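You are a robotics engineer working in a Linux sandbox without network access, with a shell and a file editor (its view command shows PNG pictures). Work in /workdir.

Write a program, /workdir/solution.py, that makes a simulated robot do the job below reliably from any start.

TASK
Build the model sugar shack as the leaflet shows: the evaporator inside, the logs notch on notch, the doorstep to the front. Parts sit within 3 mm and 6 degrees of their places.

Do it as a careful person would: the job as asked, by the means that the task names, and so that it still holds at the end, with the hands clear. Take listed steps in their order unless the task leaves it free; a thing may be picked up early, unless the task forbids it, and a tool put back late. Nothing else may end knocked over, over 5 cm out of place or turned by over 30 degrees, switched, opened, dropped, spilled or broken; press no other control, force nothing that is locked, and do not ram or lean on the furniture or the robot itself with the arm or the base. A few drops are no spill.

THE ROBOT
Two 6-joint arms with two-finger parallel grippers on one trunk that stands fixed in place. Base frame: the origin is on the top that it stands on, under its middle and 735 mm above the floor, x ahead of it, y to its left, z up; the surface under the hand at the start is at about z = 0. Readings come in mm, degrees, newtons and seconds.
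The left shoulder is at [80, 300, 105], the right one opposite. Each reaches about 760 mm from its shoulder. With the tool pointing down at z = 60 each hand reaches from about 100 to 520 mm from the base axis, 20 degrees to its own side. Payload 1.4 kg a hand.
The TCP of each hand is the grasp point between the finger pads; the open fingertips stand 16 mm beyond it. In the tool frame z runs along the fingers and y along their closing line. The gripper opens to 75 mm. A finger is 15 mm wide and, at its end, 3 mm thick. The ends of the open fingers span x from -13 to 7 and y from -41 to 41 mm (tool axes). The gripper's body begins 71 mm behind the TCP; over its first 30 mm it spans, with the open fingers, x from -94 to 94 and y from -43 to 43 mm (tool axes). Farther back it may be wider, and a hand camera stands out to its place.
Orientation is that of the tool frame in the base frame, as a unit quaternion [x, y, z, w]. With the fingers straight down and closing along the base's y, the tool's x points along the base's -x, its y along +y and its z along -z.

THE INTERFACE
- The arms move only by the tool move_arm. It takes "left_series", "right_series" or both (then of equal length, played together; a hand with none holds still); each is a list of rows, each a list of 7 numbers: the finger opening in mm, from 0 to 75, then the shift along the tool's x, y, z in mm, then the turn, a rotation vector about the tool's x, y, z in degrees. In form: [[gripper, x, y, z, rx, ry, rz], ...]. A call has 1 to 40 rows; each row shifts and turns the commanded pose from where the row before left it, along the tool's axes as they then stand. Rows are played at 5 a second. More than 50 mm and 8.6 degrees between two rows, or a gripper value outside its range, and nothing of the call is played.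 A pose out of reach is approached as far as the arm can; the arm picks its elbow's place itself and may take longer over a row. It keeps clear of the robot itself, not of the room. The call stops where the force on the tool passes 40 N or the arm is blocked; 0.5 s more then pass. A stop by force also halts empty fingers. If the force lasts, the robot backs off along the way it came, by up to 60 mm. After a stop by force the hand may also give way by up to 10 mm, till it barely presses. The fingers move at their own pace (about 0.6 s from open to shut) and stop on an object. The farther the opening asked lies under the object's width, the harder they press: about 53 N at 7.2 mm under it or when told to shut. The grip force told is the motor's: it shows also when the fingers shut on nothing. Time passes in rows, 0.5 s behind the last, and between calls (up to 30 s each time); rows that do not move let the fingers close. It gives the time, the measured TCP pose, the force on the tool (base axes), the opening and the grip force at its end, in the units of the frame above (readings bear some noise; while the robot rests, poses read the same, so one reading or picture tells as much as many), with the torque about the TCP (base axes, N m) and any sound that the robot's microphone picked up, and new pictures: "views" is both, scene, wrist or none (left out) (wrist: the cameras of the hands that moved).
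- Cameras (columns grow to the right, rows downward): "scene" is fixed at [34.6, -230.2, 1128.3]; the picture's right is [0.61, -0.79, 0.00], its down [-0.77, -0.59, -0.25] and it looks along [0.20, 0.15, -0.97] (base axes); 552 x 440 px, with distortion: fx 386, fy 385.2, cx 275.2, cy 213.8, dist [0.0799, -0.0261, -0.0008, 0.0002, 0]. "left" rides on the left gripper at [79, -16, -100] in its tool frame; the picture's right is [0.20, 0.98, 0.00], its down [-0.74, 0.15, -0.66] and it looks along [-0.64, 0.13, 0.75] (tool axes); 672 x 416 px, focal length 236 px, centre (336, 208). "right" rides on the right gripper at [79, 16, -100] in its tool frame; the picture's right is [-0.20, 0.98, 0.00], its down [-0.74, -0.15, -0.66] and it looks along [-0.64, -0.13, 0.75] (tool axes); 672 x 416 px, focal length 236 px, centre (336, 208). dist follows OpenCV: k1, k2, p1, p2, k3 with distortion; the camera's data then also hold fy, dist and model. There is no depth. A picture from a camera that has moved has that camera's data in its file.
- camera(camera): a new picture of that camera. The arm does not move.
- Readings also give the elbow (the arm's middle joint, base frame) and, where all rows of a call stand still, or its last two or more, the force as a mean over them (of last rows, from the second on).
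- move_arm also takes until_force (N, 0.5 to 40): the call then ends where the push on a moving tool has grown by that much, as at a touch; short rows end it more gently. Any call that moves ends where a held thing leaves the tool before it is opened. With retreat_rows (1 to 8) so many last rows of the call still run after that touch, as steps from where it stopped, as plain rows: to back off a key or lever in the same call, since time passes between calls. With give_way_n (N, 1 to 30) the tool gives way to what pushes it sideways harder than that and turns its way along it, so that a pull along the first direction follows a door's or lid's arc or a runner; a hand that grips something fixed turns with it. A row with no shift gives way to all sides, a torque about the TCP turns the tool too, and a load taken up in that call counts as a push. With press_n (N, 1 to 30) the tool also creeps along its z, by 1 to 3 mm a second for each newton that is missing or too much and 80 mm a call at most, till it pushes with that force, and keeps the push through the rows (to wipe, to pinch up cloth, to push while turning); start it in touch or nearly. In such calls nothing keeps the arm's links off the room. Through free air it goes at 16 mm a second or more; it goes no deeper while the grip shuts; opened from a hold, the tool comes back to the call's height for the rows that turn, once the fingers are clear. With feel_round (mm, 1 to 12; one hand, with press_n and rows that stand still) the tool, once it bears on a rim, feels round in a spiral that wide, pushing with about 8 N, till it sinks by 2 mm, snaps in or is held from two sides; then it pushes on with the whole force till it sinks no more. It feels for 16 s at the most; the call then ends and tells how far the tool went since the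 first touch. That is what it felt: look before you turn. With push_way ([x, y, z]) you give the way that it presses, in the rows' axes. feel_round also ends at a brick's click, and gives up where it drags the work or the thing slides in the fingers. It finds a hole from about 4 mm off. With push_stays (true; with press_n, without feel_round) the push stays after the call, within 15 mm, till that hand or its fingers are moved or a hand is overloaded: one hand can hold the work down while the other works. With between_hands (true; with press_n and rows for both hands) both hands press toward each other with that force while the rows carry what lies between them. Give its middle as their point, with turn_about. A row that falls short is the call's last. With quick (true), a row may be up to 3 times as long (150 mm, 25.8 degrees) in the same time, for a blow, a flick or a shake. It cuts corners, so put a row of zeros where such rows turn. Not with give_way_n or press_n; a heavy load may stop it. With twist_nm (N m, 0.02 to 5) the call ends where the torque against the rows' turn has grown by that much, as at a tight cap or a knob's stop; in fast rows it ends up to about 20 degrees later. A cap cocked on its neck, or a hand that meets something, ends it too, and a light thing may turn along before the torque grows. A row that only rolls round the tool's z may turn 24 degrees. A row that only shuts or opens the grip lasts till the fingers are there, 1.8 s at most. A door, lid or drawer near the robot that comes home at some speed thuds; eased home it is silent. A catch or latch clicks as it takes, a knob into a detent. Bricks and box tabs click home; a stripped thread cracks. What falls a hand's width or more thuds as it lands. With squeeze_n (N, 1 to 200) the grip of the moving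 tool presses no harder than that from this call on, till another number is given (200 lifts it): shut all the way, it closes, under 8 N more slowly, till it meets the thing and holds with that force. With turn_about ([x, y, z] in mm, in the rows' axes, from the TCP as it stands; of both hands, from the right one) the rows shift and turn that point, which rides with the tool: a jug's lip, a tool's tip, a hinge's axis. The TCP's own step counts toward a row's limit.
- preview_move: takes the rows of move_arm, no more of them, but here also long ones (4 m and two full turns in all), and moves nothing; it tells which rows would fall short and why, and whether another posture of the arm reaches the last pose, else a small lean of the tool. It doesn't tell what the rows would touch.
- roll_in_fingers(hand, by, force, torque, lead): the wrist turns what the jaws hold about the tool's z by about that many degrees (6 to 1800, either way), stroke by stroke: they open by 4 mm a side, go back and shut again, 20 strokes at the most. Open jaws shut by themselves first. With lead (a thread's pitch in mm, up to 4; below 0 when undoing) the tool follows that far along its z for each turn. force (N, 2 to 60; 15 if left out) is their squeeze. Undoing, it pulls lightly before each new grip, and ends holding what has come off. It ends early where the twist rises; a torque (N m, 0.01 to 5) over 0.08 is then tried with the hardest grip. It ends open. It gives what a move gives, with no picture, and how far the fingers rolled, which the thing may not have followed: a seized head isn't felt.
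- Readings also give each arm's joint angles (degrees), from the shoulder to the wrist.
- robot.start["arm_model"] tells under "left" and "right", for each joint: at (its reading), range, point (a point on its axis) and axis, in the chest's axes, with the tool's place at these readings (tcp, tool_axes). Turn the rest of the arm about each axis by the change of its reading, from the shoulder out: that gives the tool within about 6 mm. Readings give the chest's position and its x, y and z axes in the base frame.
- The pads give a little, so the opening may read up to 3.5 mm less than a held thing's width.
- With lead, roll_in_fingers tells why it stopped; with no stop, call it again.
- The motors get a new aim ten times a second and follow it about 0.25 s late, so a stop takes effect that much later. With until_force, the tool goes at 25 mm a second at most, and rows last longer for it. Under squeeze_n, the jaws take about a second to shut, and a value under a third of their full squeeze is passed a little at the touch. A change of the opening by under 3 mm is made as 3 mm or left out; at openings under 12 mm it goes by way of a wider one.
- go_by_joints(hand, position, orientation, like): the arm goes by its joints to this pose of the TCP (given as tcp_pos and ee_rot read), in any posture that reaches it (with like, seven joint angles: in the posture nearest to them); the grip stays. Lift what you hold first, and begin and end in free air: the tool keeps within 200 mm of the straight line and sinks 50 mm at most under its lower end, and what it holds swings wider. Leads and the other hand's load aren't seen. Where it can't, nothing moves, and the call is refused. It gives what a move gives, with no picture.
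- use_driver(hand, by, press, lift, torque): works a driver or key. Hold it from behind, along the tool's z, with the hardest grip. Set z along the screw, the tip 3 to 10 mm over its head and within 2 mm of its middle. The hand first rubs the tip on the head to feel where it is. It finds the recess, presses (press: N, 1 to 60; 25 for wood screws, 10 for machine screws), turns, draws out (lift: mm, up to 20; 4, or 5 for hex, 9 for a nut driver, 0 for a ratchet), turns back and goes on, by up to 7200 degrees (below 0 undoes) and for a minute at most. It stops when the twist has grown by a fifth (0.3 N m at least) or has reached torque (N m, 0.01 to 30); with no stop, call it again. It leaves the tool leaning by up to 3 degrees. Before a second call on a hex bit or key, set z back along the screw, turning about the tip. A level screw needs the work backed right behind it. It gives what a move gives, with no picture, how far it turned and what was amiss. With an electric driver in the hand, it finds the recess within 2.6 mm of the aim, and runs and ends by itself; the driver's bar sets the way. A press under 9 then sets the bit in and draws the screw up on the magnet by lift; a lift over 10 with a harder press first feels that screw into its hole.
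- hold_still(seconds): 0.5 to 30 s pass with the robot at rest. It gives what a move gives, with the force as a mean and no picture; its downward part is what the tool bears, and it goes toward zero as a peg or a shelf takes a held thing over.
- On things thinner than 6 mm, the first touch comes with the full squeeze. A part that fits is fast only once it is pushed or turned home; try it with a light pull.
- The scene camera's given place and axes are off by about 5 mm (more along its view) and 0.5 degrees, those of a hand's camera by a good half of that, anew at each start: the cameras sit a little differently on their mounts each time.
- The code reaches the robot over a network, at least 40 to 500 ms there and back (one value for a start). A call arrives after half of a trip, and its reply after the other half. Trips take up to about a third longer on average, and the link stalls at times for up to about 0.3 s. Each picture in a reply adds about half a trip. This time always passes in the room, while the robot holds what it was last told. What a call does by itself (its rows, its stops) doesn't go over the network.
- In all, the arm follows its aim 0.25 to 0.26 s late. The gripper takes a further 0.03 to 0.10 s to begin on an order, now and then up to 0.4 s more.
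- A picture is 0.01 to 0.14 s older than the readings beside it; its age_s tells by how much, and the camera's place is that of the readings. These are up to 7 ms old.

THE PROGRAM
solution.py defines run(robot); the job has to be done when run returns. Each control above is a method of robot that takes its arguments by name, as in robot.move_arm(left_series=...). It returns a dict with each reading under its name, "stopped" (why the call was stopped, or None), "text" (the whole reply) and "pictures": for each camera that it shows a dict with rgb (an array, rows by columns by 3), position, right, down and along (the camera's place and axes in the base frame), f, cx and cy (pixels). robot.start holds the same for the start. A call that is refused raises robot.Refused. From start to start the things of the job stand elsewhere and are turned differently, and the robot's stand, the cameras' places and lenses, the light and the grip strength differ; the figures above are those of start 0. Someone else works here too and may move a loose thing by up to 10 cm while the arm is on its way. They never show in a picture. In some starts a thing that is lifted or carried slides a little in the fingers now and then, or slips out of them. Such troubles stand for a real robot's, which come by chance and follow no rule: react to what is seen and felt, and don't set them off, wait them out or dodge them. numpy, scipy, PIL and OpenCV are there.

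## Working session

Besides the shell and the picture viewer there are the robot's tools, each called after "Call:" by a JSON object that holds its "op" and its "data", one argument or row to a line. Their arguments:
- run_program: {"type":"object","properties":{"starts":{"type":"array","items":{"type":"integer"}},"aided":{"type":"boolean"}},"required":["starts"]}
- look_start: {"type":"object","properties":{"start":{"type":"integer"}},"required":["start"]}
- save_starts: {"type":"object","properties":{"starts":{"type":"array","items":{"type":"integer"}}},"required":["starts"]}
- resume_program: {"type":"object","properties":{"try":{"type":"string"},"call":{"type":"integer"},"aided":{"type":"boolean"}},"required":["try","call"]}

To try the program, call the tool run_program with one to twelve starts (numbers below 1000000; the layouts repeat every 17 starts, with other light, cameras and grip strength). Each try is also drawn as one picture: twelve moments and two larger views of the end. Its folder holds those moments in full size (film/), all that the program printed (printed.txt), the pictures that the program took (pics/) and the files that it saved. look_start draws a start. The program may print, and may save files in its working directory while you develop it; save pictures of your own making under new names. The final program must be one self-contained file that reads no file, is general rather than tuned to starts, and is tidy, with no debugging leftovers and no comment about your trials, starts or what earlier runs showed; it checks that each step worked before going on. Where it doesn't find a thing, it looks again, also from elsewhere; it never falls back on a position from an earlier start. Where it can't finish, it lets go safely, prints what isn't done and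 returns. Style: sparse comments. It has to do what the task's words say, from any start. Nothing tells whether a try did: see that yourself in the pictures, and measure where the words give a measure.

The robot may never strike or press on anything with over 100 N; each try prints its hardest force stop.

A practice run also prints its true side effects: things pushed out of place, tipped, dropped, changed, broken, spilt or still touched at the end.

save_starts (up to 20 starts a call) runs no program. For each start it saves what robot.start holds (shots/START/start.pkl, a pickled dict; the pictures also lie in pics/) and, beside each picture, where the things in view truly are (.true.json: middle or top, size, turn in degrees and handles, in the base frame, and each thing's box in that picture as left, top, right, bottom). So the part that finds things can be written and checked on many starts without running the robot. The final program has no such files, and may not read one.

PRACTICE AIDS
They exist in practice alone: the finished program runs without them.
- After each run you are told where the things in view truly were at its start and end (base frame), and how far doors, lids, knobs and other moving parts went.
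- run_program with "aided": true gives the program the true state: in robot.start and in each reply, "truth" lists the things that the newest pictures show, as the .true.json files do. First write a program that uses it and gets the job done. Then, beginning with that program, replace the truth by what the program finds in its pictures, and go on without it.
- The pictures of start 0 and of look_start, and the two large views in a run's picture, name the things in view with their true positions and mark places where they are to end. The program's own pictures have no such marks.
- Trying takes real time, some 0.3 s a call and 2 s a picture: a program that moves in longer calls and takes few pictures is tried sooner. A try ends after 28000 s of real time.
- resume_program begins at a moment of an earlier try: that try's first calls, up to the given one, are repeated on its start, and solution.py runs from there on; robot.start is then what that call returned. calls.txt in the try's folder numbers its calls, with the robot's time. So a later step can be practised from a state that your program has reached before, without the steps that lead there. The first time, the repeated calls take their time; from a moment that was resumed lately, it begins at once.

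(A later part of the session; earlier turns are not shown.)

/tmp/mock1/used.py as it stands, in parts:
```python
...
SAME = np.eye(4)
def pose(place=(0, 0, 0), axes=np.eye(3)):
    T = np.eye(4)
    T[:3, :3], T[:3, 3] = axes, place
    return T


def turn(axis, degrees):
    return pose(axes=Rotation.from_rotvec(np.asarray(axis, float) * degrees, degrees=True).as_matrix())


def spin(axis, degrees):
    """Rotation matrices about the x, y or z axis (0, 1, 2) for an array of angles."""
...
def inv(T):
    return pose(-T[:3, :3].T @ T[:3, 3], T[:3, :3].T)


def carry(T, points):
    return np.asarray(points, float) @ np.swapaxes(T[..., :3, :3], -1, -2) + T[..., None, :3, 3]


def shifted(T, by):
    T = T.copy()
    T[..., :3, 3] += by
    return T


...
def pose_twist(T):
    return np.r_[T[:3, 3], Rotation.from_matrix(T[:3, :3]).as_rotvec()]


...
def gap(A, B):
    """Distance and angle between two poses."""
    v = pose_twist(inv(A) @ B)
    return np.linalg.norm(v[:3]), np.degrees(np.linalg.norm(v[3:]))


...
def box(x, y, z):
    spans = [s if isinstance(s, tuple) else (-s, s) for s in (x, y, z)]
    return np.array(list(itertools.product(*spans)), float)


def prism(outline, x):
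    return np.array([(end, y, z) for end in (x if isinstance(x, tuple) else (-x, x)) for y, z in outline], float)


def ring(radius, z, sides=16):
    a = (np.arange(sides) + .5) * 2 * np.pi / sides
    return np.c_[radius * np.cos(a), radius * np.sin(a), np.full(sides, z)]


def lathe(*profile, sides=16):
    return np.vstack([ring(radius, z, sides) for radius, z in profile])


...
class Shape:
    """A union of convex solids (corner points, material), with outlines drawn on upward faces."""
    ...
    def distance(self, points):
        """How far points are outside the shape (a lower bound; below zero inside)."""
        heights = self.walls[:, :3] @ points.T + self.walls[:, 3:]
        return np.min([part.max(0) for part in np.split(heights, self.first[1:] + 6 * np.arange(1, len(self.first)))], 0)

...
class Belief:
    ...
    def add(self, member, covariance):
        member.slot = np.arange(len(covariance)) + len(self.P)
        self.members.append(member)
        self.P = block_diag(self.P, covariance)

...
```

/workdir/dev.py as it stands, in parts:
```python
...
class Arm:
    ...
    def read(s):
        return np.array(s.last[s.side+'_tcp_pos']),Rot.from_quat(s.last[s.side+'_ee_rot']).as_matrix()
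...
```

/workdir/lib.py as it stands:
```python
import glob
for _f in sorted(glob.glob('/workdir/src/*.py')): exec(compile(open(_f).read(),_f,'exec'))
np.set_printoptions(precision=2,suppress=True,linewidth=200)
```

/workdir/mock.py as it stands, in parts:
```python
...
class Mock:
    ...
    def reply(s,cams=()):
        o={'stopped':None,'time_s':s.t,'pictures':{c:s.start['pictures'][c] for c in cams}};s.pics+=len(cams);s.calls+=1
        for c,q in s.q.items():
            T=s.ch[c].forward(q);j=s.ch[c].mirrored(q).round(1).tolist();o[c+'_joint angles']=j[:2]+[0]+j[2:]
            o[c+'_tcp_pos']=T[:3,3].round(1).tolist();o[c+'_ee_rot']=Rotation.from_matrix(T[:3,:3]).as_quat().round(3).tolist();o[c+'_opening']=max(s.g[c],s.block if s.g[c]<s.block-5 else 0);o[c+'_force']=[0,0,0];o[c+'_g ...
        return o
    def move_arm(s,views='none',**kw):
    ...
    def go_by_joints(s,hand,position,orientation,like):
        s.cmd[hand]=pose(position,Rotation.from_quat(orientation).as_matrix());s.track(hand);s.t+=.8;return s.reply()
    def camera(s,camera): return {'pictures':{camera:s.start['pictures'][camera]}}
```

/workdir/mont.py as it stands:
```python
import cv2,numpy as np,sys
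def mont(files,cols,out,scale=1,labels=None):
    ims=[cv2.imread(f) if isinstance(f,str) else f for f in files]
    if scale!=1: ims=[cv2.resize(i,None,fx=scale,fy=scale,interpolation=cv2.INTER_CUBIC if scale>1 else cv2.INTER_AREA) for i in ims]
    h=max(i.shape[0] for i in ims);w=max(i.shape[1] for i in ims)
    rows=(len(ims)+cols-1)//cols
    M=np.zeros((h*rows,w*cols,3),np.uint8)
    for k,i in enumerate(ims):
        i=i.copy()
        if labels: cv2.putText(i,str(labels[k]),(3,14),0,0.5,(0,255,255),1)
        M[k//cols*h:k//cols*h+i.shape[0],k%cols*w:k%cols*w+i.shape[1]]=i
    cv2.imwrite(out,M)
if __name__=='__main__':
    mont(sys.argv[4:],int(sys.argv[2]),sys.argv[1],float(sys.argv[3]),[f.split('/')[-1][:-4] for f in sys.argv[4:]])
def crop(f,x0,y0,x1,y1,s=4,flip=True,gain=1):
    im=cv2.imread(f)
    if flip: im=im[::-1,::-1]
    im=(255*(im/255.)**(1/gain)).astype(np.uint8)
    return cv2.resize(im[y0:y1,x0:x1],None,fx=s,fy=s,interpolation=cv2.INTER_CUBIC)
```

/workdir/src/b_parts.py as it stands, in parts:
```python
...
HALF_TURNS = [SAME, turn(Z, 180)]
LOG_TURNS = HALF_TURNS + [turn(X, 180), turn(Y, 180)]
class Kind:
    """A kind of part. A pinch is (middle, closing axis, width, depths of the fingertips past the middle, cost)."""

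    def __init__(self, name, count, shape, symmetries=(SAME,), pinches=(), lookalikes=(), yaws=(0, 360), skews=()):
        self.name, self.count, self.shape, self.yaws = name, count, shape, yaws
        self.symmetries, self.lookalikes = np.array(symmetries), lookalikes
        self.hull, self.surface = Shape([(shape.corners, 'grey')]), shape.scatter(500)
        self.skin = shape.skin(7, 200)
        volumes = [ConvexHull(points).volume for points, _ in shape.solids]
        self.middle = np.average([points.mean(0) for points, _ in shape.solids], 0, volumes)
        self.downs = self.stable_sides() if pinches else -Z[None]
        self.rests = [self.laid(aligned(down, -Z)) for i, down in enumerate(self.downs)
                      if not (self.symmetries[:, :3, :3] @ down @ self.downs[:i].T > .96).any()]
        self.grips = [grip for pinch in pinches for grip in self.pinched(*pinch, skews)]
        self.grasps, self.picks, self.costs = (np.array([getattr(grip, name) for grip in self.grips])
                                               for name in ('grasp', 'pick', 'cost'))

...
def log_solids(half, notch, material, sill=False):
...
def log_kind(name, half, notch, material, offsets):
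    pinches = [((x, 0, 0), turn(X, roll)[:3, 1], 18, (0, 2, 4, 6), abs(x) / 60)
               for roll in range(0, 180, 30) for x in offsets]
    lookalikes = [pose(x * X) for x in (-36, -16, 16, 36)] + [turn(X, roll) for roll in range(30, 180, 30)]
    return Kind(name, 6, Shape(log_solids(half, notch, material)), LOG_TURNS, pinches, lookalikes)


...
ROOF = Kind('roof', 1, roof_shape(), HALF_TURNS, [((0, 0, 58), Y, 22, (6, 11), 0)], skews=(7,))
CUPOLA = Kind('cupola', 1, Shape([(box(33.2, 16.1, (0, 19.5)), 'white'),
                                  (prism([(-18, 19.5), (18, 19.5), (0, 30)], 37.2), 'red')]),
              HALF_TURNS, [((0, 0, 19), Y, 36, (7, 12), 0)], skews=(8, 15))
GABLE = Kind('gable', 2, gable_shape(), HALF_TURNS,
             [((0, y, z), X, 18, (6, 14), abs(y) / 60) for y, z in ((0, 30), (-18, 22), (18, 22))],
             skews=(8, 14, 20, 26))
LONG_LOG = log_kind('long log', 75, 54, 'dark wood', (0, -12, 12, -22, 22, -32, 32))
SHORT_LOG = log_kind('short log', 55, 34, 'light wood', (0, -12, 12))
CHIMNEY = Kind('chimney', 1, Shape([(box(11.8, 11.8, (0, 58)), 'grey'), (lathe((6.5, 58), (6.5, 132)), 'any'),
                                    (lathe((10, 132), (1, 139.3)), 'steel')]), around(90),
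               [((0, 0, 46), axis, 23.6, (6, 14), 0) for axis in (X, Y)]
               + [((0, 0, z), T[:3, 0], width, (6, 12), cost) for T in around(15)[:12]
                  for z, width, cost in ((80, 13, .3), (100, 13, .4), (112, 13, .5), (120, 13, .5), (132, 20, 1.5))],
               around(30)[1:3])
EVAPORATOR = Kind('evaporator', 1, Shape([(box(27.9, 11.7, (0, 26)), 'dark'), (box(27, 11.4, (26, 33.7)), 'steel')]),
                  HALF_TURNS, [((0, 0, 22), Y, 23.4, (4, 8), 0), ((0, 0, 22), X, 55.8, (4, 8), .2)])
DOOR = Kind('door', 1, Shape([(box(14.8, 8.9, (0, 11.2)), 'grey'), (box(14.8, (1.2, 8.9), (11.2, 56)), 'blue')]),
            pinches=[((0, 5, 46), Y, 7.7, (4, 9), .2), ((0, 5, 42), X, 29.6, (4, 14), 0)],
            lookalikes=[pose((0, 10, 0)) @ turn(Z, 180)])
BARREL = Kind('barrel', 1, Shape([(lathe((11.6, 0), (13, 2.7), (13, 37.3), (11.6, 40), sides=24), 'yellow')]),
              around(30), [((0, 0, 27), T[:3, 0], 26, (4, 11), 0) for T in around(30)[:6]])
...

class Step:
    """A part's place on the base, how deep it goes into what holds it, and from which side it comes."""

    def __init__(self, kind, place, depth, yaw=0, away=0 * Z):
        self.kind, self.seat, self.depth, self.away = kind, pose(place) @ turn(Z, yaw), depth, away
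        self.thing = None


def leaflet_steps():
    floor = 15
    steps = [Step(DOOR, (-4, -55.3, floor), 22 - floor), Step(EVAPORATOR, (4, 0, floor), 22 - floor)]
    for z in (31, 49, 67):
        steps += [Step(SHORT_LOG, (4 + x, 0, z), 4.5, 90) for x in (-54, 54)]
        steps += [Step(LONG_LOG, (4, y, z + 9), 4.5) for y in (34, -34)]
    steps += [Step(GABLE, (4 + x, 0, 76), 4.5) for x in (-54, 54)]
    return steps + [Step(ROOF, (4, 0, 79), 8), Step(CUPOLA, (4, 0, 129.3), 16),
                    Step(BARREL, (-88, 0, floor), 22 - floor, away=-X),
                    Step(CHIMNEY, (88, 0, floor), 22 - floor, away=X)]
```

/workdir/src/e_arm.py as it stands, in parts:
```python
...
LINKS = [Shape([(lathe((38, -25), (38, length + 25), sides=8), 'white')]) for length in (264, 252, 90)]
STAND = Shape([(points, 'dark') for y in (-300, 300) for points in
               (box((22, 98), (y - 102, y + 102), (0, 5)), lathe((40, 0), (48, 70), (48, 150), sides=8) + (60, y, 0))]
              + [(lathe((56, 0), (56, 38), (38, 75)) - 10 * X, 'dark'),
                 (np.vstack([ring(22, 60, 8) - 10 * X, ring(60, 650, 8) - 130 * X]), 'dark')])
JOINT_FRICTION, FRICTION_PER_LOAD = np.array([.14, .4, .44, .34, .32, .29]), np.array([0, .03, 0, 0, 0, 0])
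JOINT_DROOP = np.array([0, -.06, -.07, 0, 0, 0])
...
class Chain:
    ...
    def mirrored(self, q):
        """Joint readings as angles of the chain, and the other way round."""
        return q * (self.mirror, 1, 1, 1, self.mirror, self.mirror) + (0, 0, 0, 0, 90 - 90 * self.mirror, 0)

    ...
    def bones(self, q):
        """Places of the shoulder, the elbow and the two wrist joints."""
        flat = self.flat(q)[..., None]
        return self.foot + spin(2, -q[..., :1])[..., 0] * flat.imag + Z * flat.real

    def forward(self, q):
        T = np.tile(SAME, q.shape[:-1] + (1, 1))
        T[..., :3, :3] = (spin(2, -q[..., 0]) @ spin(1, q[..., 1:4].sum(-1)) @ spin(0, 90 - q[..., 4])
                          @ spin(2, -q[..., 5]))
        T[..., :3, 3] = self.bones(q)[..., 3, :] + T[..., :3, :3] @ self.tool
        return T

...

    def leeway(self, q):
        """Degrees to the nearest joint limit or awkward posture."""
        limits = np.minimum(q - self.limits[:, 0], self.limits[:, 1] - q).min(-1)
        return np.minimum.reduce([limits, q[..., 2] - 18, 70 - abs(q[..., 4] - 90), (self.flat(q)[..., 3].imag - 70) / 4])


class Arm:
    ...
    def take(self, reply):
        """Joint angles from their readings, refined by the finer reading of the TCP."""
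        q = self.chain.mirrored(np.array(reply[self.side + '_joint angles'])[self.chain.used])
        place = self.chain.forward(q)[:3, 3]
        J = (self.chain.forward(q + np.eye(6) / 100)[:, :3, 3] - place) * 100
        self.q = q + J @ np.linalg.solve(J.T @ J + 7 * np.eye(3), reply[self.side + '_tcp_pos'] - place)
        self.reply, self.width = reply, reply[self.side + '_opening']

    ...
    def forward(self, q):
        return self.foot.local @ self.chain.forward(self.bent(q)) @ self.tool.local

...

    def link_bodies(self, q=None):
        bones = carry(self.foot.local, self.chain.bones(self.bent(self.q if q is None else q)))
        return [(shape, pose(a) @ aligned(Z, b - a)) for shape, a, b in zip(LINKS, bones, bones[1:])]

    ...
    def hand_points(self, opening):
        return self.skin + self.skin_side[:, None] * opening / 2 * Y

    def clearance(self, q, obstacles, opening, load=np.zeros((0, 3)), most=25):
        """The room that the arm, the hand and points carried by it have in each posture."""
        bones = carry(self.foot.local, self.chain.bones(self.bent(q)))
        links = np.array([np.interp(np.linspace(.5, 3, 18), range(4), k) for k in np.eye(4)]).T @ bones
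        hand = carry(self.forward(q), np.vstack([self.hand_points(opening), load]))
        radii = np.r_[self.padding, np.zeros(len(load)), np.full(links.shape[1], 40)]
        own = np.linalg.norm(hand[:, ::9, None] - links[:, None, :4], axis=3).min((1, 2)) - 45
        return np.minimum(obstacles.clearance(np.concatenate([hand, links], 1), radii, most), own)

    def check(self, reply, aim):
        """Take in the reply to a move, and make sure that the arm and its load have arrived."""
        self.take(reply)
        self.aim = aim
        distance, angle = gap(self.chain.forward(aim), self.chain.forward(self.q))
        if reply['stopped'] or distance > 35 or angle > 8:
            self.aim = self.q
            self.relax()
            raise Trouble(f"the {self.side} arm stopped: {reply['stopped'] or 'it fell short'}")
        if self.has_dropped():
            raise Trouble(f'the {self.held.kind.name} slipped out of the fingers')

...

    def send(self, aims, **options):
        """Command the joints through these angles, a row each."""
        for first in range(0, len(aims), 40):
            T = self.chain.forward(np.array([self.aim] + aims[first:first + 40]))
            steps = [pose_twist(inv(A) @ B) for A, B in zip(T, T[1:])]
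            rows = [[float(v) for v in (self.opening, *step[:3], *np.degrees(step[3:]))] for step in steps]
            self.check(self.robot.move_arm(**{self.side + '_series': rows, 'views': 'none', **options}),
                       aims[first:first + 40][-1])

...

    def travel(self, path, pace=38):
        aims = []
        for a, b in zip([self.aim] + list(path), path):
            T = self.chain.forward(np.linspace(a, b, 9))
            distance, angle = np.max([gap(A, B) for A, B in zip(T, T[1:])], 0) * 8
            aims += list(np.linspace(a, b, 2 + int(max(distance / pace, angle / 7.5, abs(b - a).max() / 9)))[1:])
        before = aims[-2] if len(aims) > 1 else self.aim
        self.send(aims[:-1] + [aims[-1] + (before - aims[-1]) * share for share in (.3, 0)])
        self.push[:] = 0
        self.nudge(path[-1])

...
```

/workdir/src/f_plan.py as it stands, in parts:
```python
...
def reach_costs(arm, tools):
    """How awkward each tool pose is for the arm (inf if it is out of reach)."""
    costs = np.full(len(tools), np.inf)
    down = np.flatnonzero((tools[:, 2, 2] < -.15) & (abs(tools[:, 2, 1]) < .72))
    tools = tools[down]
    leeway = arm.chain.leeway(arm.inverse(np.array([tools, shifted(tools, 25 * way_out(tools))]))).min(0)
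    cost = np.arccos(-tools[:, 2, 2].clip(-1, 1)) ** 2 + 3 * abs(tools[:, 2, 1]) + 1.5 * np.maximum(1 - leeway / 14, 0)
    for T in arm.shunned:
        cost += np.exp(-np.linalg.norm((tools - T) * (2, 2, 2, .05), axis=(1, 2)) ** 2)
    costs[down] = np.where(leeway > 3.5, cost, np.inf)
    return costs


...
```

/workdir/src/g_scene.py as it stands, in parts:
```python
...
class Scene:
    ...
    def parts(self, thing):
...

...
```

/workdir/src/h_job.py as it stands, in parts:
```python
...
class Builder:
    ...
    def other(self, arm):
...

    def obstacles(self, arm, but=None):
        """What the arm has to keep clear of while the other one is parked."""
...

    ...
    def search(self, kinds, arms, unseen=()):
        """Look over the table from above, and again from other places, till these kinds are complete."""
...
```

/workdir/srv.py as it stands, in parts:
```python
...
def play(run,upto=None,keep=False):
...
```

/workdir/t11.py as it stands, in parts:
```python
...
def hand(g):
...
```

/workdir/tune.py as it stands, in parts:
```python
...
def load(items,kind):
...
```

```bash
cd /workdir && cat > t36.py <<'E'
from sn import *
import pickle
FREE,HIT=pickle.load(open('R.pkl','rb'));S=Scene(Fit(start=pickle.load(open('shots/0/start.pkl','rb'))));arm=S.arms[0]
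P=arm.hand_points(75)
col=Shape([(lathe((40,0),(48,70),(48,150),sides=16)+(60,300,0),'dark')]);mast=Shape([(p,'dark') for p,_ in STAND.solids[4:]]);col2=Shape([(lathe((40,0),(48,70),(48,150),sides=16)+(60,-300,0),'dark')])
rows=[]
for T,q,s,side in HIT:
    H=carry(T,P);b=arm.chain.bones(q);up=np.linspace(b[0],b[1],30);d=[col.distance(H),mast.distance(H),col2.distance(H),np.linalg.norm(H[:,None]-up,axis=2).min(1)-38]
    j=np.argmin([x.min() for x in d]);i=d[j].argmin();rows.append((j,d[j][i],*P[i],*H[i],*q,s,side=='left'))
R=np.array(rows)
for j,name in enumerate(('col','mast','col2','upper')):
    A=R[R[:,0]==j];print(name,len(A))
    for part,m in (('tip',A[:,4]>-15),('finger',(A[:,4]<=-15)&(A[:,4]>-63)),('cam',(A[:,2]>55)&(A[:,4]<=-63)),('rear',(A[:,2]<=55)&(A[:,4]<=-63))):
        if m.sum(): print('   ',part,m.sum(),np.percentile(A[m,1],[0,10,30,50,70,90,97,100]).round())
A=R[R[:,0]==0];print(A[np.argsort(-A[:,1])[:40:2],1:].round().astype(int))
A=R[R[:,0]==1];print(A[np.argsort(-A[:,1])[:20:2],1:].round().astype(int))
E
python3 t36.py
```

```text
col 151
    tip 79 [-12.  -3.   0.   4.  20.  52.  56.  61.]
    finger 58 [-6. -3. -1.  1.  3.  8. 19. 58.]
    cam 14 [-10.  -9.  -6.  -4.  -1.   0.   9.  14.]
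mast 168
    tip 31 [-10.  -5.  -1.   4.   6.  12.  14.  16.]
    finger 63 [-21. -15.  -6.  -2.   4.  14.  24.  43.]
    cam 37 [-29. -23. -14.  -8.  -6.   4.  25.  31.]
    rear 37 [-25. -17. -10.  -1.   5.  10.  27.  33.]
col2 17
    tip 3 [ 3.  5.  9. 13. 19. 24. 26. 27.]
    finger 13 [-6. -4.  7. 22. 29. 44. 50. 52.]
    rear 1 [24. 24. 24. 24. 24. 24. 24. 24.]
upper 420
    tip 39 [ 3.  4.  6.  7.  8.  8.  9. 52.]
    finger 102 [ 2.  4.  6.  7. 19. 47. 56. 60.]
    cam 279 [-22. -16. -12.  -7.  -1.  21.  37.  59.]
[[  61    7  -40   16   74  405   44  -80   22  119   79   89  -45    5    0]
 [  57   -6  -40   16   35  398   33  -87   20  124   80   88  -89    5    1]
 [  55    7   40   16   36  400   59 -124   20  120   82   76   33    0    1]
 [  54    7  -40   16   79  398   44  -79    8  125   82   73 -100    0    0]
 [  53   -6   40   16   95  392   49  -80   14  123   82   95   87    0    1]
 [  48    7  -40   16   41  394   60  -94    5  124   83   78  -89    0    1]
 [  44    7   40   16   96  382   55  -55   18  122   83  107   74    0    0]
 [  41    7   40   16  108  370   24  -85   16  131   70   76   35    5    0]
 [  30    7   40   16  108  354   25  -65   12  132   72   94   68    0    0]
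 [  28    0   40   16  101  237   58   32   17  127   81   83   52    5    1]
 [  25    7  -40   16  103  355   49  -69    7  130   76   82  -43    5    0]
 [  23    7  -40   16   98  357   48  -26   24  128   79   97  -50    5    0]
 [  21    7  -40   16  102  350   44  -61    2  133   83   68 -104    5    0]
 [  18    7  -40   16  102  345   33  -64   14  132   75   74  -71    5    1]
 [  17    7  -40   16   98  352   59  -29   18  128   81  104  -24    5    1]
 [  14    7   40   16  101  342   47  -53   13  131   77   88   41    5    0]
 [  13    7   40   16   86  245   68   74   15  127   83   94   39    0    1]
 [  10    7   56  -62   11  330  156 -110  -32  137   79  105   41    5    0]
 [   8    7   40   16  102  333   53  -37    5  132   81  104   80    5    0]
 [   7  -16   62  -50  115  289  157    8  -28  132   84   95   77    5    0]]
[[  43  -92  -62  -62   26  -88   52   89   23  106   20   90  -94    5    1]
 [  32  -92   62  -62   45   43   81   86    1  125   78   84  -67    0    0]
 [  28  -40  -30 -185  -20  -56  193  102   24  100   26  108  -86    5    0]
 [  22  -92   62  -62   40   26   88   99   -1  126   72  108  -61    5    1]
 [  16    7  -43    3    4  -70   42  106   46   62   79  102  -52    0    0]
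 [  15  -92  -13  -66   35    0   90   93    4  122   35  108 -110    5    1]
 [  14  -92   62  -62   53   18   50   83   13  121   76   76  -65    0    0]
 [  14  -92  -62  -62   17    2  115   86   -2  124   22   77  -95    0    1]
 [  13    7  -40   16   18    6  102   79   -3  112   64   80   46    0    1]
 [  11  -92   31  -66   10   15  132   90   -4  123   65   74  -58    0    1]]
```

```bash
cd /workdir && cat > t36.py <<'E'
from sn import *
import pickle
from scipy.optimize import minimize
FREE,HIT=pickle.load(open('R.pkl','rb'));S=Scene(Fit(start=pickle.load(open('shots/0/start.pkl','rb'))));arm=S.arms[0]
P=arm.hand_points(75)[::2]
def bd(H,lo,hi):
    d=np.maximum(lo-H,H-hi);return np.linalg.norm(np.maximum(d,0),axis=-1)+np.minimum(d.max(-1),0)
mast=Shape([(p,'dark') for p,_ in STAND.solids[4:]])
def feats(T,q):
    H=carry(T,P);b=arm.chain.bones(q);u=(b[1]-b[0])/np.linalg.norm(b[1]-b[0]);s=spin(2,-q[0])[:,1];A=np.c_[np.cross(s,u),s,u];U=(H-b[0])@A
    W=(H-(60,300,0))@spin(2,-q[0])
    d=[np.minimum(bd(H,np.array((22,198,0)),np.array((98,402,65))),bd(H,np.array((22,-402,0)),np.array((98,-198,65)))),mast.distance(H),bd(U,np.array((-35,-45,-35)),np.array((35,45,290))),bd(W,np.array((-40,-45,65)),np.array((50,45,140)))]
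    return H,U,W,d
def table(items):
    rows=[]
    for T,q,*_ in items:
        H,U,W,d=feats(T,q);j=np.argmin([x.min() for x in d]);i=d[j].argmin();rows.append((j,d[j][i],*P[i],*(H,H,U,W)[j][i],*q))
    return np.array(rows)
R=table(HIT);F=table(FREE[::5])
for j,name in enumerate(('base','mast','upper','shoulder')):
    for X_,tag in ((R,'hit'),(F,'free')):
        A=X_[X_[:,0]==j]
        for part,m in (('tip',A[:,4]>-15),('finger',(A[:,4]<=-15)&(A[:,4]>-63)),('cam',(A[:,2]>55)&(A[:,4]<=-63)),('rear',(A[:,2]<=55)&(A[:,4]<=-63))):
            if m.sum()>3: print(name,tag,part,m.sum(),np.percentile(A[m,1],[0,10,30,50,70,90,97,100] if tag=='hit' else [0,1,3]).round())
print(R[np.argsort(-R[:,1])[:36:2]].round().astype(int))
E
python3 t36.py
```

```text
base hit tip 163 [-18. -10.  -7.  -5.  -2.   3.   5.   7.]
base hit finger 26 [-14.  -8.  -6.  -4.  -2.   6.  13.  18.]
base free tip 1050 [-12.  -6.  -3.]
base free finger 303 [-4.  0.  5.]
base free cam 172 [15. 19. 23.]
base free rear 15 [17. 21. 28.]
mast hit tip 31 [-10.  -5.  -1.   4.   6.  12.  15.  16.]
mast hit finger 60 [-21. -13.  -6.  -0.   4.  14.  16.  23.]
mast hit cam 35 [-25. -21. -13. -10.  -4.   1.   4.   7.]
mast hit rear 36 [-24. -16. -10.  -2.   5.   9.  15.  17.]
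mast free tip 158 [-6.  1.  7.]
mast free finger 398 [-15.  -3.   1.]
mast free cam 405 [-19. -13.  -3.]
mast free rear 284 [-15.  -8.  -2.]
upper hit tip 128 [-11.  -7.  -5.  -3.  -1.   1.   4.   6.]
upper hit finger 18 [-9. -7. -5. -1.  2. 12. 13. 13.]
upper hit cam 219 [-23. -16. -12. -10.  -5.  -0.   1.   5.]
upper free tip 380 [-14.  -8.  -5.]
upper free finger 176 [-3. -0.  3.]
upper free cam 3044 [-21. -11.  -6.]
upper free rear 31 [179. 180. 182.]
shoulder hit tip 17 [-9. -8. -5. -4. -3.  1.  2.  2.]
shoulder hit finger 15 [-8. -6. -1.  1.  5.  8. 10. 13.]
shoulder hit cam 8 [-6. -4. -3. -2.  0.  2.  3.  3.]
shoulder free tip 91 [-4. -2.  1.]
shoulder free finger 833 [-6.  2.  9.]
shoulder free cam 421 [-1.  1.  3.]
[[   1   23  -92   56  -62   38   32   88   99   -1  126   72  108  -61]
 [   1   17  -36  -50  -21   55   15   54   78    0  129   29   65  -78]
 [   1   16  -92  -62  -62   19  -18   93   89    1  126   10   77 -109]
 [   1   15  -92   13  -66    1   30  136   90   -4  123   65   74  -58]
 [   1   15  -92  -62  -62   19    6  101   92   -6  128   25  106  -75]
 [   1   14  -92  -50  -62   17   13  112   92   -7  127   32  104  -74]
 [   1   14    7  -41   13   18    6  105   79   -3  112   64   80   46]
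 [   2   13  -80   62  -57   48    1   18  -35   -7  136   80   79  102]
 [   2   12  -80   62  -57   47  -20   38   11  -37  135   84   74  111]
 [   2   11  -92  -62  -62   46   -1   35  -90   -9  135   82  100 -113]
 [   1   11    7   57  -38   24  -23   86   92   19   97   63  108  111]
 [   1    9  -40  -52  -26   21   29   84   75   20  111   75   63   -7]
 [   1    9   32  -18 -125    1   17  174   96   24   91   83  124   40]
 [   1    9  -15  -54  -32   37   -9   75   93    9  112   45  105  -19]
 [   1    8  -22  -44   -4   51  -19   39   79   11  116   39   56  -91]
 [   0    8    7  -57  -38   44  410   43  -76   16  134   60  119  -32]
 [   1    7  101    0  -99  -16  -24  240   76   16   98   66   65   72]
 [   1    7    7  -39   16   33   -1   81   78  -18  134   25   72   -6]]
```

```bash
cd /workdir && cat > t37.py <<'E'
from sn import *
import re,pickle,collections
rows=[]
for run,s in (('018',0),('018',5),('017',0)):
    st=pickle.load(open(f'shots/{s}/start.pkl','rb'));S=Scene(Fit(start=st));D=pickle.load(open(f'runs/{run}_start{s}/prev.pkl','rb'))
    for side,P,oq,t in (D[0] if run=='018' else D):
        arm=S.arms[side=='right'];other=S.arms[side!='right'];m=re.search(r'\(row (\d+): ([^;]*);',t)
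        if not m or 'other' not in m[2] or int(m[1])<12: continue
        q=P[int(m[1])-1];H=carry(arm.chain.forward(q),arm.hand_points(75));b=arm.chain.bones(q);L=np.vstack([np.linspace(b[1],b[2],12),np.linspace(b[2],b[3],5)])
        ob=other.chain.bones(oq);u=(ob[1]-ob[0])/np.linalg.norm(ob[1]-ob[0]);sv=spin(2,-oq[0])[:,1];A=np.c_[np.cross(sv,u),sv,u]
        U=(H-ob[0])@A;UL=(L-ob[0])@A
        def bd(H,lo,hi):
            d=np.maximum(lo-H,H-hi);return np.linalg.norm(np.maximum(d,0),axis=-1)+np.minimum(d.max(-1),0)
        lo,hi=np.array((-35,-45,-45)),np.array((35,45,300));d=bd(U,lo,hi);dl=bd(UL,lo,hi)-40
        rows.append((d.min(),dl.min(),*U[d.argmin()],*arm.hand_points(75)[d.argmin()],arm.sign))
R=np.array(rows);print(len(R),np.percentile(R[:,0],[0,10,30,50,70,90,97,100]).round());print(R[np.argsort(-R[:,0])[:40:2]].round().astype(int))
E
python3 t37.py; grep -n "STEP 14" -B3 -A3 runs/016_start3/trace.txt | head -0; python3 - <<'E'
import sys;sys.path.insert(0,'/workdir')
import pickle,numpy as np
for run,i in (('016_start3',596),('016_start4',736),('016_start4',735)):
    f=open(f'/workdir/runs/{run}/log.pkl','rb');L=[pickle.load(f) for _ in range(i+1)];o=L[i][2];print(L[i][0],o['left_tcp_pos'],o['left_joint angles'],o['right_joint angles'])
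E
```

```text
151 [-25. -17. -10.  -1.  14.  34.  48.  62.]
[[  62  161   13  -41  362    7   40   16   -1]
 [  51   52  -85  -57  100  -92  -13  -84   -1]
 [  49  147  -41   58  347    7  -57  -38    1]
 [  46   44   22   91  232  -92   48  -84    1]
 [  45  179  -41  -16  344    7   40   16   -1]
 [  40   44   22   85  168  -92  -62  -62    1]
 [  38   88   -8  -82  309  -92  -62  -62   -1]
 [  34  119  -37  -65  327  -92   62  -62   -1]
 [  34  104  -60  -64  312  -92    4  -66   -1]
 [  33   68    8  -78  249  -92   38  -62   -1]
 [  32   92   27  -76  306  -47   62  -50   -1]
 [  31   38   20  -76  195  -92   62  -62   -1]
 [  30  122  -47   69  315   -1  -62  -50    1]
 [  29  134   41  -70  314    7   40   16   -1]
 [  25  112  -46   46  322   75    0  -90    1]
 [  24   17  -34  -69  305  -57   30 -168   -1]
 [  24   93  -40  -68  293  -92  -50  -62   -1]
 [  23   33  -51  -61   41   -8  -62  -62   -1]
 [  21   49  -55  -48  142  -92   13  -66   -1]
 [  20   93  -14   65  271  -92   62  -62    1]]
move_arm [79.7, -156.4, 118.2] [85.1, 34.4, 0.0, 61.1, 67.0, 75.1, -33.4] [-70.4, -12.7, 0.0, 62.6, 61.4, 89.5, 0.0]
move_arm [147.1, 228.2, 72.6] [28.1, -36.4, 0.0, 140.3, 75.6, 67.9, -80.7] [-69.9, -12.0, 0.0, 62.1, 61.9, 90.1, 0.1]
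move_arm [152.6, 226.4, 72.6] [27.6, -36.4, 0.0, 140.3, 74.3, 67.9, -80.4] [-69.9, -12.0, 0.0, 62.1, 61.9, 90.1, 0.1]
```

```bash
cd /workdir && cp -r src src_016 && python3 - <<'E'
import re
def sub(f,a,b,n=1):
    s=open(f).read();assert s.count(a)>=1,(f,a);assert n==0 or s.count(a)==n,(f,a,s.count(a));open(f,'w').write(s.replace(a,b))
B='src/b_parts.py'
sub(B,"""CUPOLA = Kind('cupola', 1, Shape([(box(33.2, 16.1, (0, 19.5)), 'white'),
                                  (prism([(-18, 19.5), (18, 19.5), (0, 30)], 37.2), 'red')]),
              HALF_TURNS, [((0, 0, 19), Y, 36, (7, 12), 0)], skews=(8, 15))""",
"""CUPOLA = Kind('cupola', 1, Shape([(box(33.6, 16.3, (0, 18.6)), 'white'),
                                  (prism([(-18, 18.6), (18, 18.6), (18, 20.5), (0, 30.4), (-18, 20.5)], 37), 'red')]),
              HALF_TURNS, [((0, 0, 19), Y, 36, (7, 12), 0)], skews=(8, 15))""")
sub(B,"(box(27.9, 11.7, (0, 26)), 'dark'), (box(27, 11.4, (26, 33.7)), 'steel')","(box(27.8, 11.8, (0, 26)), 'dark'), (box(27.2, 11.6, (26, 33.7)), 'steel')")
sub(B,"(box(14.8, 8.9, (0, 11.2)), 'grey'), (box(14.8, (1.2, 8.9), (11.2, 56)), 'blue')","(box(15, 8.8, (0, 10.7)), 'grey'), (box(15, (1.3, 8.6), (10.7, 55.8)), 'blue')")
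sub(B,"""    lookalikes = [pose(x * X) for x in (-36, -16, 16, 36)] + [turn(X, roll) for roll in range(30, 180, 30)]
    return Kind(name, 6, Shape(log_solids(half, notch, material)), LOG_TURNS, pinches, lookalikes)""",
"""    return Kind(name, 6, Shape(log_solids(half, notch, material)), LOG_TURNS, pinches,
                [pose(x * X) for x in (-36, -16, 16, 36)], rolls=[turn(X, roll) for roll in range(30, 180, 30)])""")
sub(B,"""    def __init__(self, name, count, shape, symmetries=(SAME,), pinches=(), lookalikes=(), yaws=(0, 360), skews=()):
        self.name, self.count, self.shape, self.yaws = name, count, shape, yaws
        self.symmetries, self.lookalikes = np.array(symmetries), lookalikes""",
"""    def __init__(self, name, count, shape, symmetries=(SAME,), pinches=(), lookalikes=(), rolls=(), yaws=(0, 360),
                 skews=()):
        self.name, self.count, self.shape, self.yaws = name, count, shape, yaws
        self.symmetries, self.lookalikes, self.rolls = np.array(symmetries), list(lookalikes), list(rolls)""")
s=open(B).read();s=s[:s.index('class Step:')]+'''class Step:
    """A part's place on the base and how deep it goes into what holds it.

    Holders are earlier steps that it rests on at two bearings, with some slack; away is the side that it comes from."""

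    def __init__(self, kind, place, depth, yaw=0, holders=(), bearing=0 * Z, slack=0, away=0 * Z):
        self.kind, self.seat, self.depth, self.away = kind, pose(place) @ turn(Z, yaw), depth, away
        self.holders, self.bearings, self.slack = holders, np.add(place, [bearing, -bearing]), slack
        self.thing = None

    def target(self):
        """Its place, drawn toward where the holders have come to lie."""
        if not self.holders:
            return self.seat
        offsets = np.array([carry(step.thing.local @ inv(step.thing.seat), point)[0] - point
                            for step, point in zip(self.holders, self.bearings)]) * (1, 1, 0)
        offsets -= offsets.clip(-self.slack, self.slack)
        span = self.bearings[0] - self.bearings[1]
        yaw = np.degrees(np.cross(span, offsets[0] - offsets[1])[2] / (span @ span))
        return shifted(self.seat, offsets.mean(0)) @ turn(Z, yaw)


def leaflet_steps():
    floor, below = 15, []
    steps = [Step(DOOR, (-4, -55.3, floor), 22 - floor), Step(EVAPORATOR, (4, 0, floor), 22 - floor)]
    for z in (31, 49, 67):
        across = [Step(SHORT_LOG, (4 + x, 0, z), 4.5, 90, below, 34 * Y, .8) for x in (54, -54)]
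        below = [Step(LONG_LOG, (4, y, z + 9), 4.5, 0, across, 54 * X, .8) for y in (34, -34)]
        steps += across + below
    gables = [Step(GABLE, (4 + x, 0, 76), 4.5, 0, below, 34 * Y, .2) for x in (54, -54)]
    roof = Step(ROOF, (4, 0, 78), 8, 0, gables, 54 * X, 1.2)
    return steps + gables + [roof, Step(CUPOLA, (4, 0, 135.5), 8.5, 0, [roof, roof], 29 * X, .2),
                             Step(BARREL, (-88, 0, floor), 22 - floor, away=-X),
                             Step(CHIMNEY, (88, 0, floor), 22 - floor, away=X)]
''';open(B,'w').write(s)

A='src/e_arm.py'
sub(A,"""JOINT_FRICTION, FRICTION_PER_LOAD""","""# The room that the robot itself wants round its own parts.
LINK_ZONES = [Shape([(lathe((88, -50), (88, length + 70), sides=8), 'any')]) for length in (264, 252, 90)]
STAND_ZONE = Shape([(box((18, 102), (y - 106, y + 106), (0, 69)), 'any') for y in (-300, 300)]
                   + [(lathe((68, 0), (68, 45), (52, 90)) - 10 * X, 'any'),
                      (np.vstack([ring(40, 60, 8) - 10 * X, ring(74, 650, 8) - 130 * X]), 'any')])
SHOULDER_ZONE, UPPER_ARM_ZONE = (Shape([(points, 'any')]) for points in
                                 (box((-44, 54), 49, (65, 144)), box(39, 49, (-39, 290))))
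JOINT_FRICTION, FRICTION_PER_LOAD""")
sub(A,"""    def link_bodies(self, q=None):""","""    def link_bodies(self, shapes, q=None):""")
sub(A,"zip(LINKS, bones, bones[1:])","zip(shapes, bones, bones[1:])")
sub(A,"""        own = np.linalg.norm(hand[:, ::9, None] - links[:, None, :4], axis=3).min((1, 2)) - 45
        return np.minimum(obstacles.clearance(np.concatenate([hand, links], 1), radii, most), own)
""","""        return np.minimum(obstacles.clearance(np.concatenate([hand, links], 1), radii, most),
                          self.chain.own_room(q, hand[:, ::5]))
""")
sub(A,"""    def leeway(self, q):""",'''    def own_room(self, q, points):
        """How far each posture's points are from the shoulder and the upper arm."""
        swung = (points - self.foot) @ spin(2, -q[:, 0])
        upper = (swung - (self.shoulder.imag, 0, self.shoulder.real)) @ spin(1, q[:, 1] + np.angle(self.links[0], True))
        room = np.minimum(SHOULDER_ZONE.distance(swung.reshape(-1, 3)), UPPER_ARM_ZONE.distance(upper.reshape(-1, 3)))
        return room.reshape(len(q), -1).min(1)

    def leeway(self, q):''')
sub(A,'''    def check(self, reply, aim):
        """Take in the reply to a move, and make sure that the arm and its load have arrived."""
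        self.take(reply)
        self.aim = aim
        distance, angle = gap(self.chain.forward(aim), self.chain.forward(self.q))
        if reply['stopped'] or distance > 35 or angle > 8:
            self.aim = self.q
            self.relax()
''','''    def check(self, reply, aim):
        """Take in the reply to a move, and make sure that the arm and its load have arrived."""
        self.take(reply)
        self.aim = aim
        distance, angle = gap(self.chain.forward(aim), self.chain.forward(self.q))
        if reply['stopped'] or distance > 35 or angle > 8:
            self.aim = self.q
            self.relax()
''')
s=open(A).read();a=s.index('    def send(self');b=s.index('    def travel(self')
s=s[:a]+'''    def play(self, aims, **options):
        T = self.chain.forward(np.array([self.aim] + aims))
        steps = [pose_twist(inv(A) @ B) for A, B in zip(T, T[1:])]
        rows = [[float(v) for v in (self.opening, *step[:3], *np.degrees(step[3:]))] for step in steps]
        return self.robot.move_arm(**{self.side + '_series': rows, 'views': 'none', **options})

    def send(self, aims, **options):
        """Command the joints through these angles, a row each."""
        for first in range(0, len(aims), 40):
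            batch = aims[first:first + 40]
            self.check(self.play(batch, **options), batch[-1])

    def aim_at(self, aim):
        """Give the motors exactly these angles, close to where they stand."""
        T, like = self.chain.forward(aim), np.zeros(len(self.chain.used))
        like[self.chain.used] = self.chain.mirrored(aim)
        try:
            return self.robot.go_by_joints(hand=self.side, position=T[:3, 3].tolist(), like=like.tolist(),
                                           orientation=Rotation.from_matrix(T[:3, :3]).as_quat().tolist())
        except self.robot.Refused:
            return self.play(list(np.linspace(self.aim, aim, 4)[1:]))

    def relax(self):
        aim = self.q + JOINT_DROOP
        self.take(self.aim_at(aim))
        self.aim = aim

'''+s[b:];open(A,'w').write(s)

P='src/f_plan.py'
sub(P,"""    cost = np.arccos(-tools[:, 2, 2].clip(-1, 1)) ** 2 + 3 * abs(tools[:, 2, 1]) + 1.5 * np.maximum(1 - leeway / 14, 0)
""","""    cost = np.arccos(-tools[:, 2, 2].clip(-1, 1)) ** 2 + 3 * abs(tools[:, 2, 1]) + 1.5 * np.maximum(1 - leeway / 14, 0)
    cost += np.maximum(.55 + tools[:, 2, :3] @ arm.camera.local[:3, 2], 0)
""")
sub(P,'"""How awkward each tool pose is for the arm (inf if it is out of reach)."""','"""How awkward each tool pose is for the arm and its camera (inf if it is out of reach)."""')
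E
grep -n "link_bodies\|STAND" src/*.py *.py | grep -v "^solution" | cut -c1-170; cat snap.py | head -40
```

```text
src/e_arm.py:5:STAND = Shape([(points, 'dark') for y in (-300, 300) for points in
src/e_arm.py:11:STAND_ZONE = Shape([(box((18, 102), (y - 106, y + 106), (0, 69)), 'any') for y in (-300, 300)]
src/e_arm.py:193:    def link_bodies(self, shapes, q=None):
src/g_scene.py:80:        bodies, own = [(STAND, SAME)] + self.bodies(but), []
src/g_scene.py:83:                bodies += arm.link_bodies()[:1]
src/g_scene.py:86:                bodies += arm.link_bodies() + arm.hand_bodies()
src/h_job.py:25:        return Obstacles([(STAND, SAME)] + self.scene.bodies([but]) + other.link_bodies(other.parking))
src/h_job.py:29:        bodies = [(STAND, SAME), *unseen] + self.scene.bodies([arm.held]) + other.link_bodies() + other.hand_bodies()
src/h_job.py:68:                clear = arm.clearance(postures, Obstacles([(STAND, SAME), *unseen] + self.scene.bodies([arm.held])), 75) > 20
src/h_job.py:94:        others = Obstacles([(STAND, SAME)] + self.scene.bodies([thing]))
plantest.py:12:    obst=lambda arm,thing: Obstacles([(STAND,SAME)]+S.bodies([thing]))
puttest.py:9:        O=Obstacles([(STAND,SAME)]+S.bodies());k=st.kind;goal=base.placed()@st.seat;res=[]
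t20.py:3:obst=lambda arm,thing: Obstacles([(STAND,SAME)]+S.bodies([thing]))
t36.py:8:mast=Shape([(p,'dark') for p,_ in STAND.solids[4:]])
x_prev.py:8:        ob=Obstacles([(STAND,SAME)]+other.link_bodies()+other.hand_bodies())
x_survey.py:10:        other=arms[arms[0] is arm];return Obstacles([(STAND,SAME),(wall,SAME)]+other.link_bodies()+other.hand_bodies())
import pickle,numpy as np,glob,io,os,cv2
def dump(g,obj,path):
    names={id(v):k for k,v in g.items() if isinstance(v,(g['Kind'],g['Shape'],type)) and k[0]!='_' and (k.isupper() or k in('Builder','Scene','Thing','Arm','Chain','Frame','Belief','Step','Shape','Kind'))}
    class P(pickle.Pickler):
        def persistent_id(s,o):
            if id(o) in names: return names[id(o)]
            if isinstance(o,g['View']) or type(o).__name__=='Count': return 'none'
    with open(path,'wb') as f: P(f,4).dump(obj)
def load(g,path):
    class U(pickle.Unpickler):
        def persistent_load(s,k): return None if k=='none' else g[k]
    with open(path,'rb') as f: return U(f).load()
```

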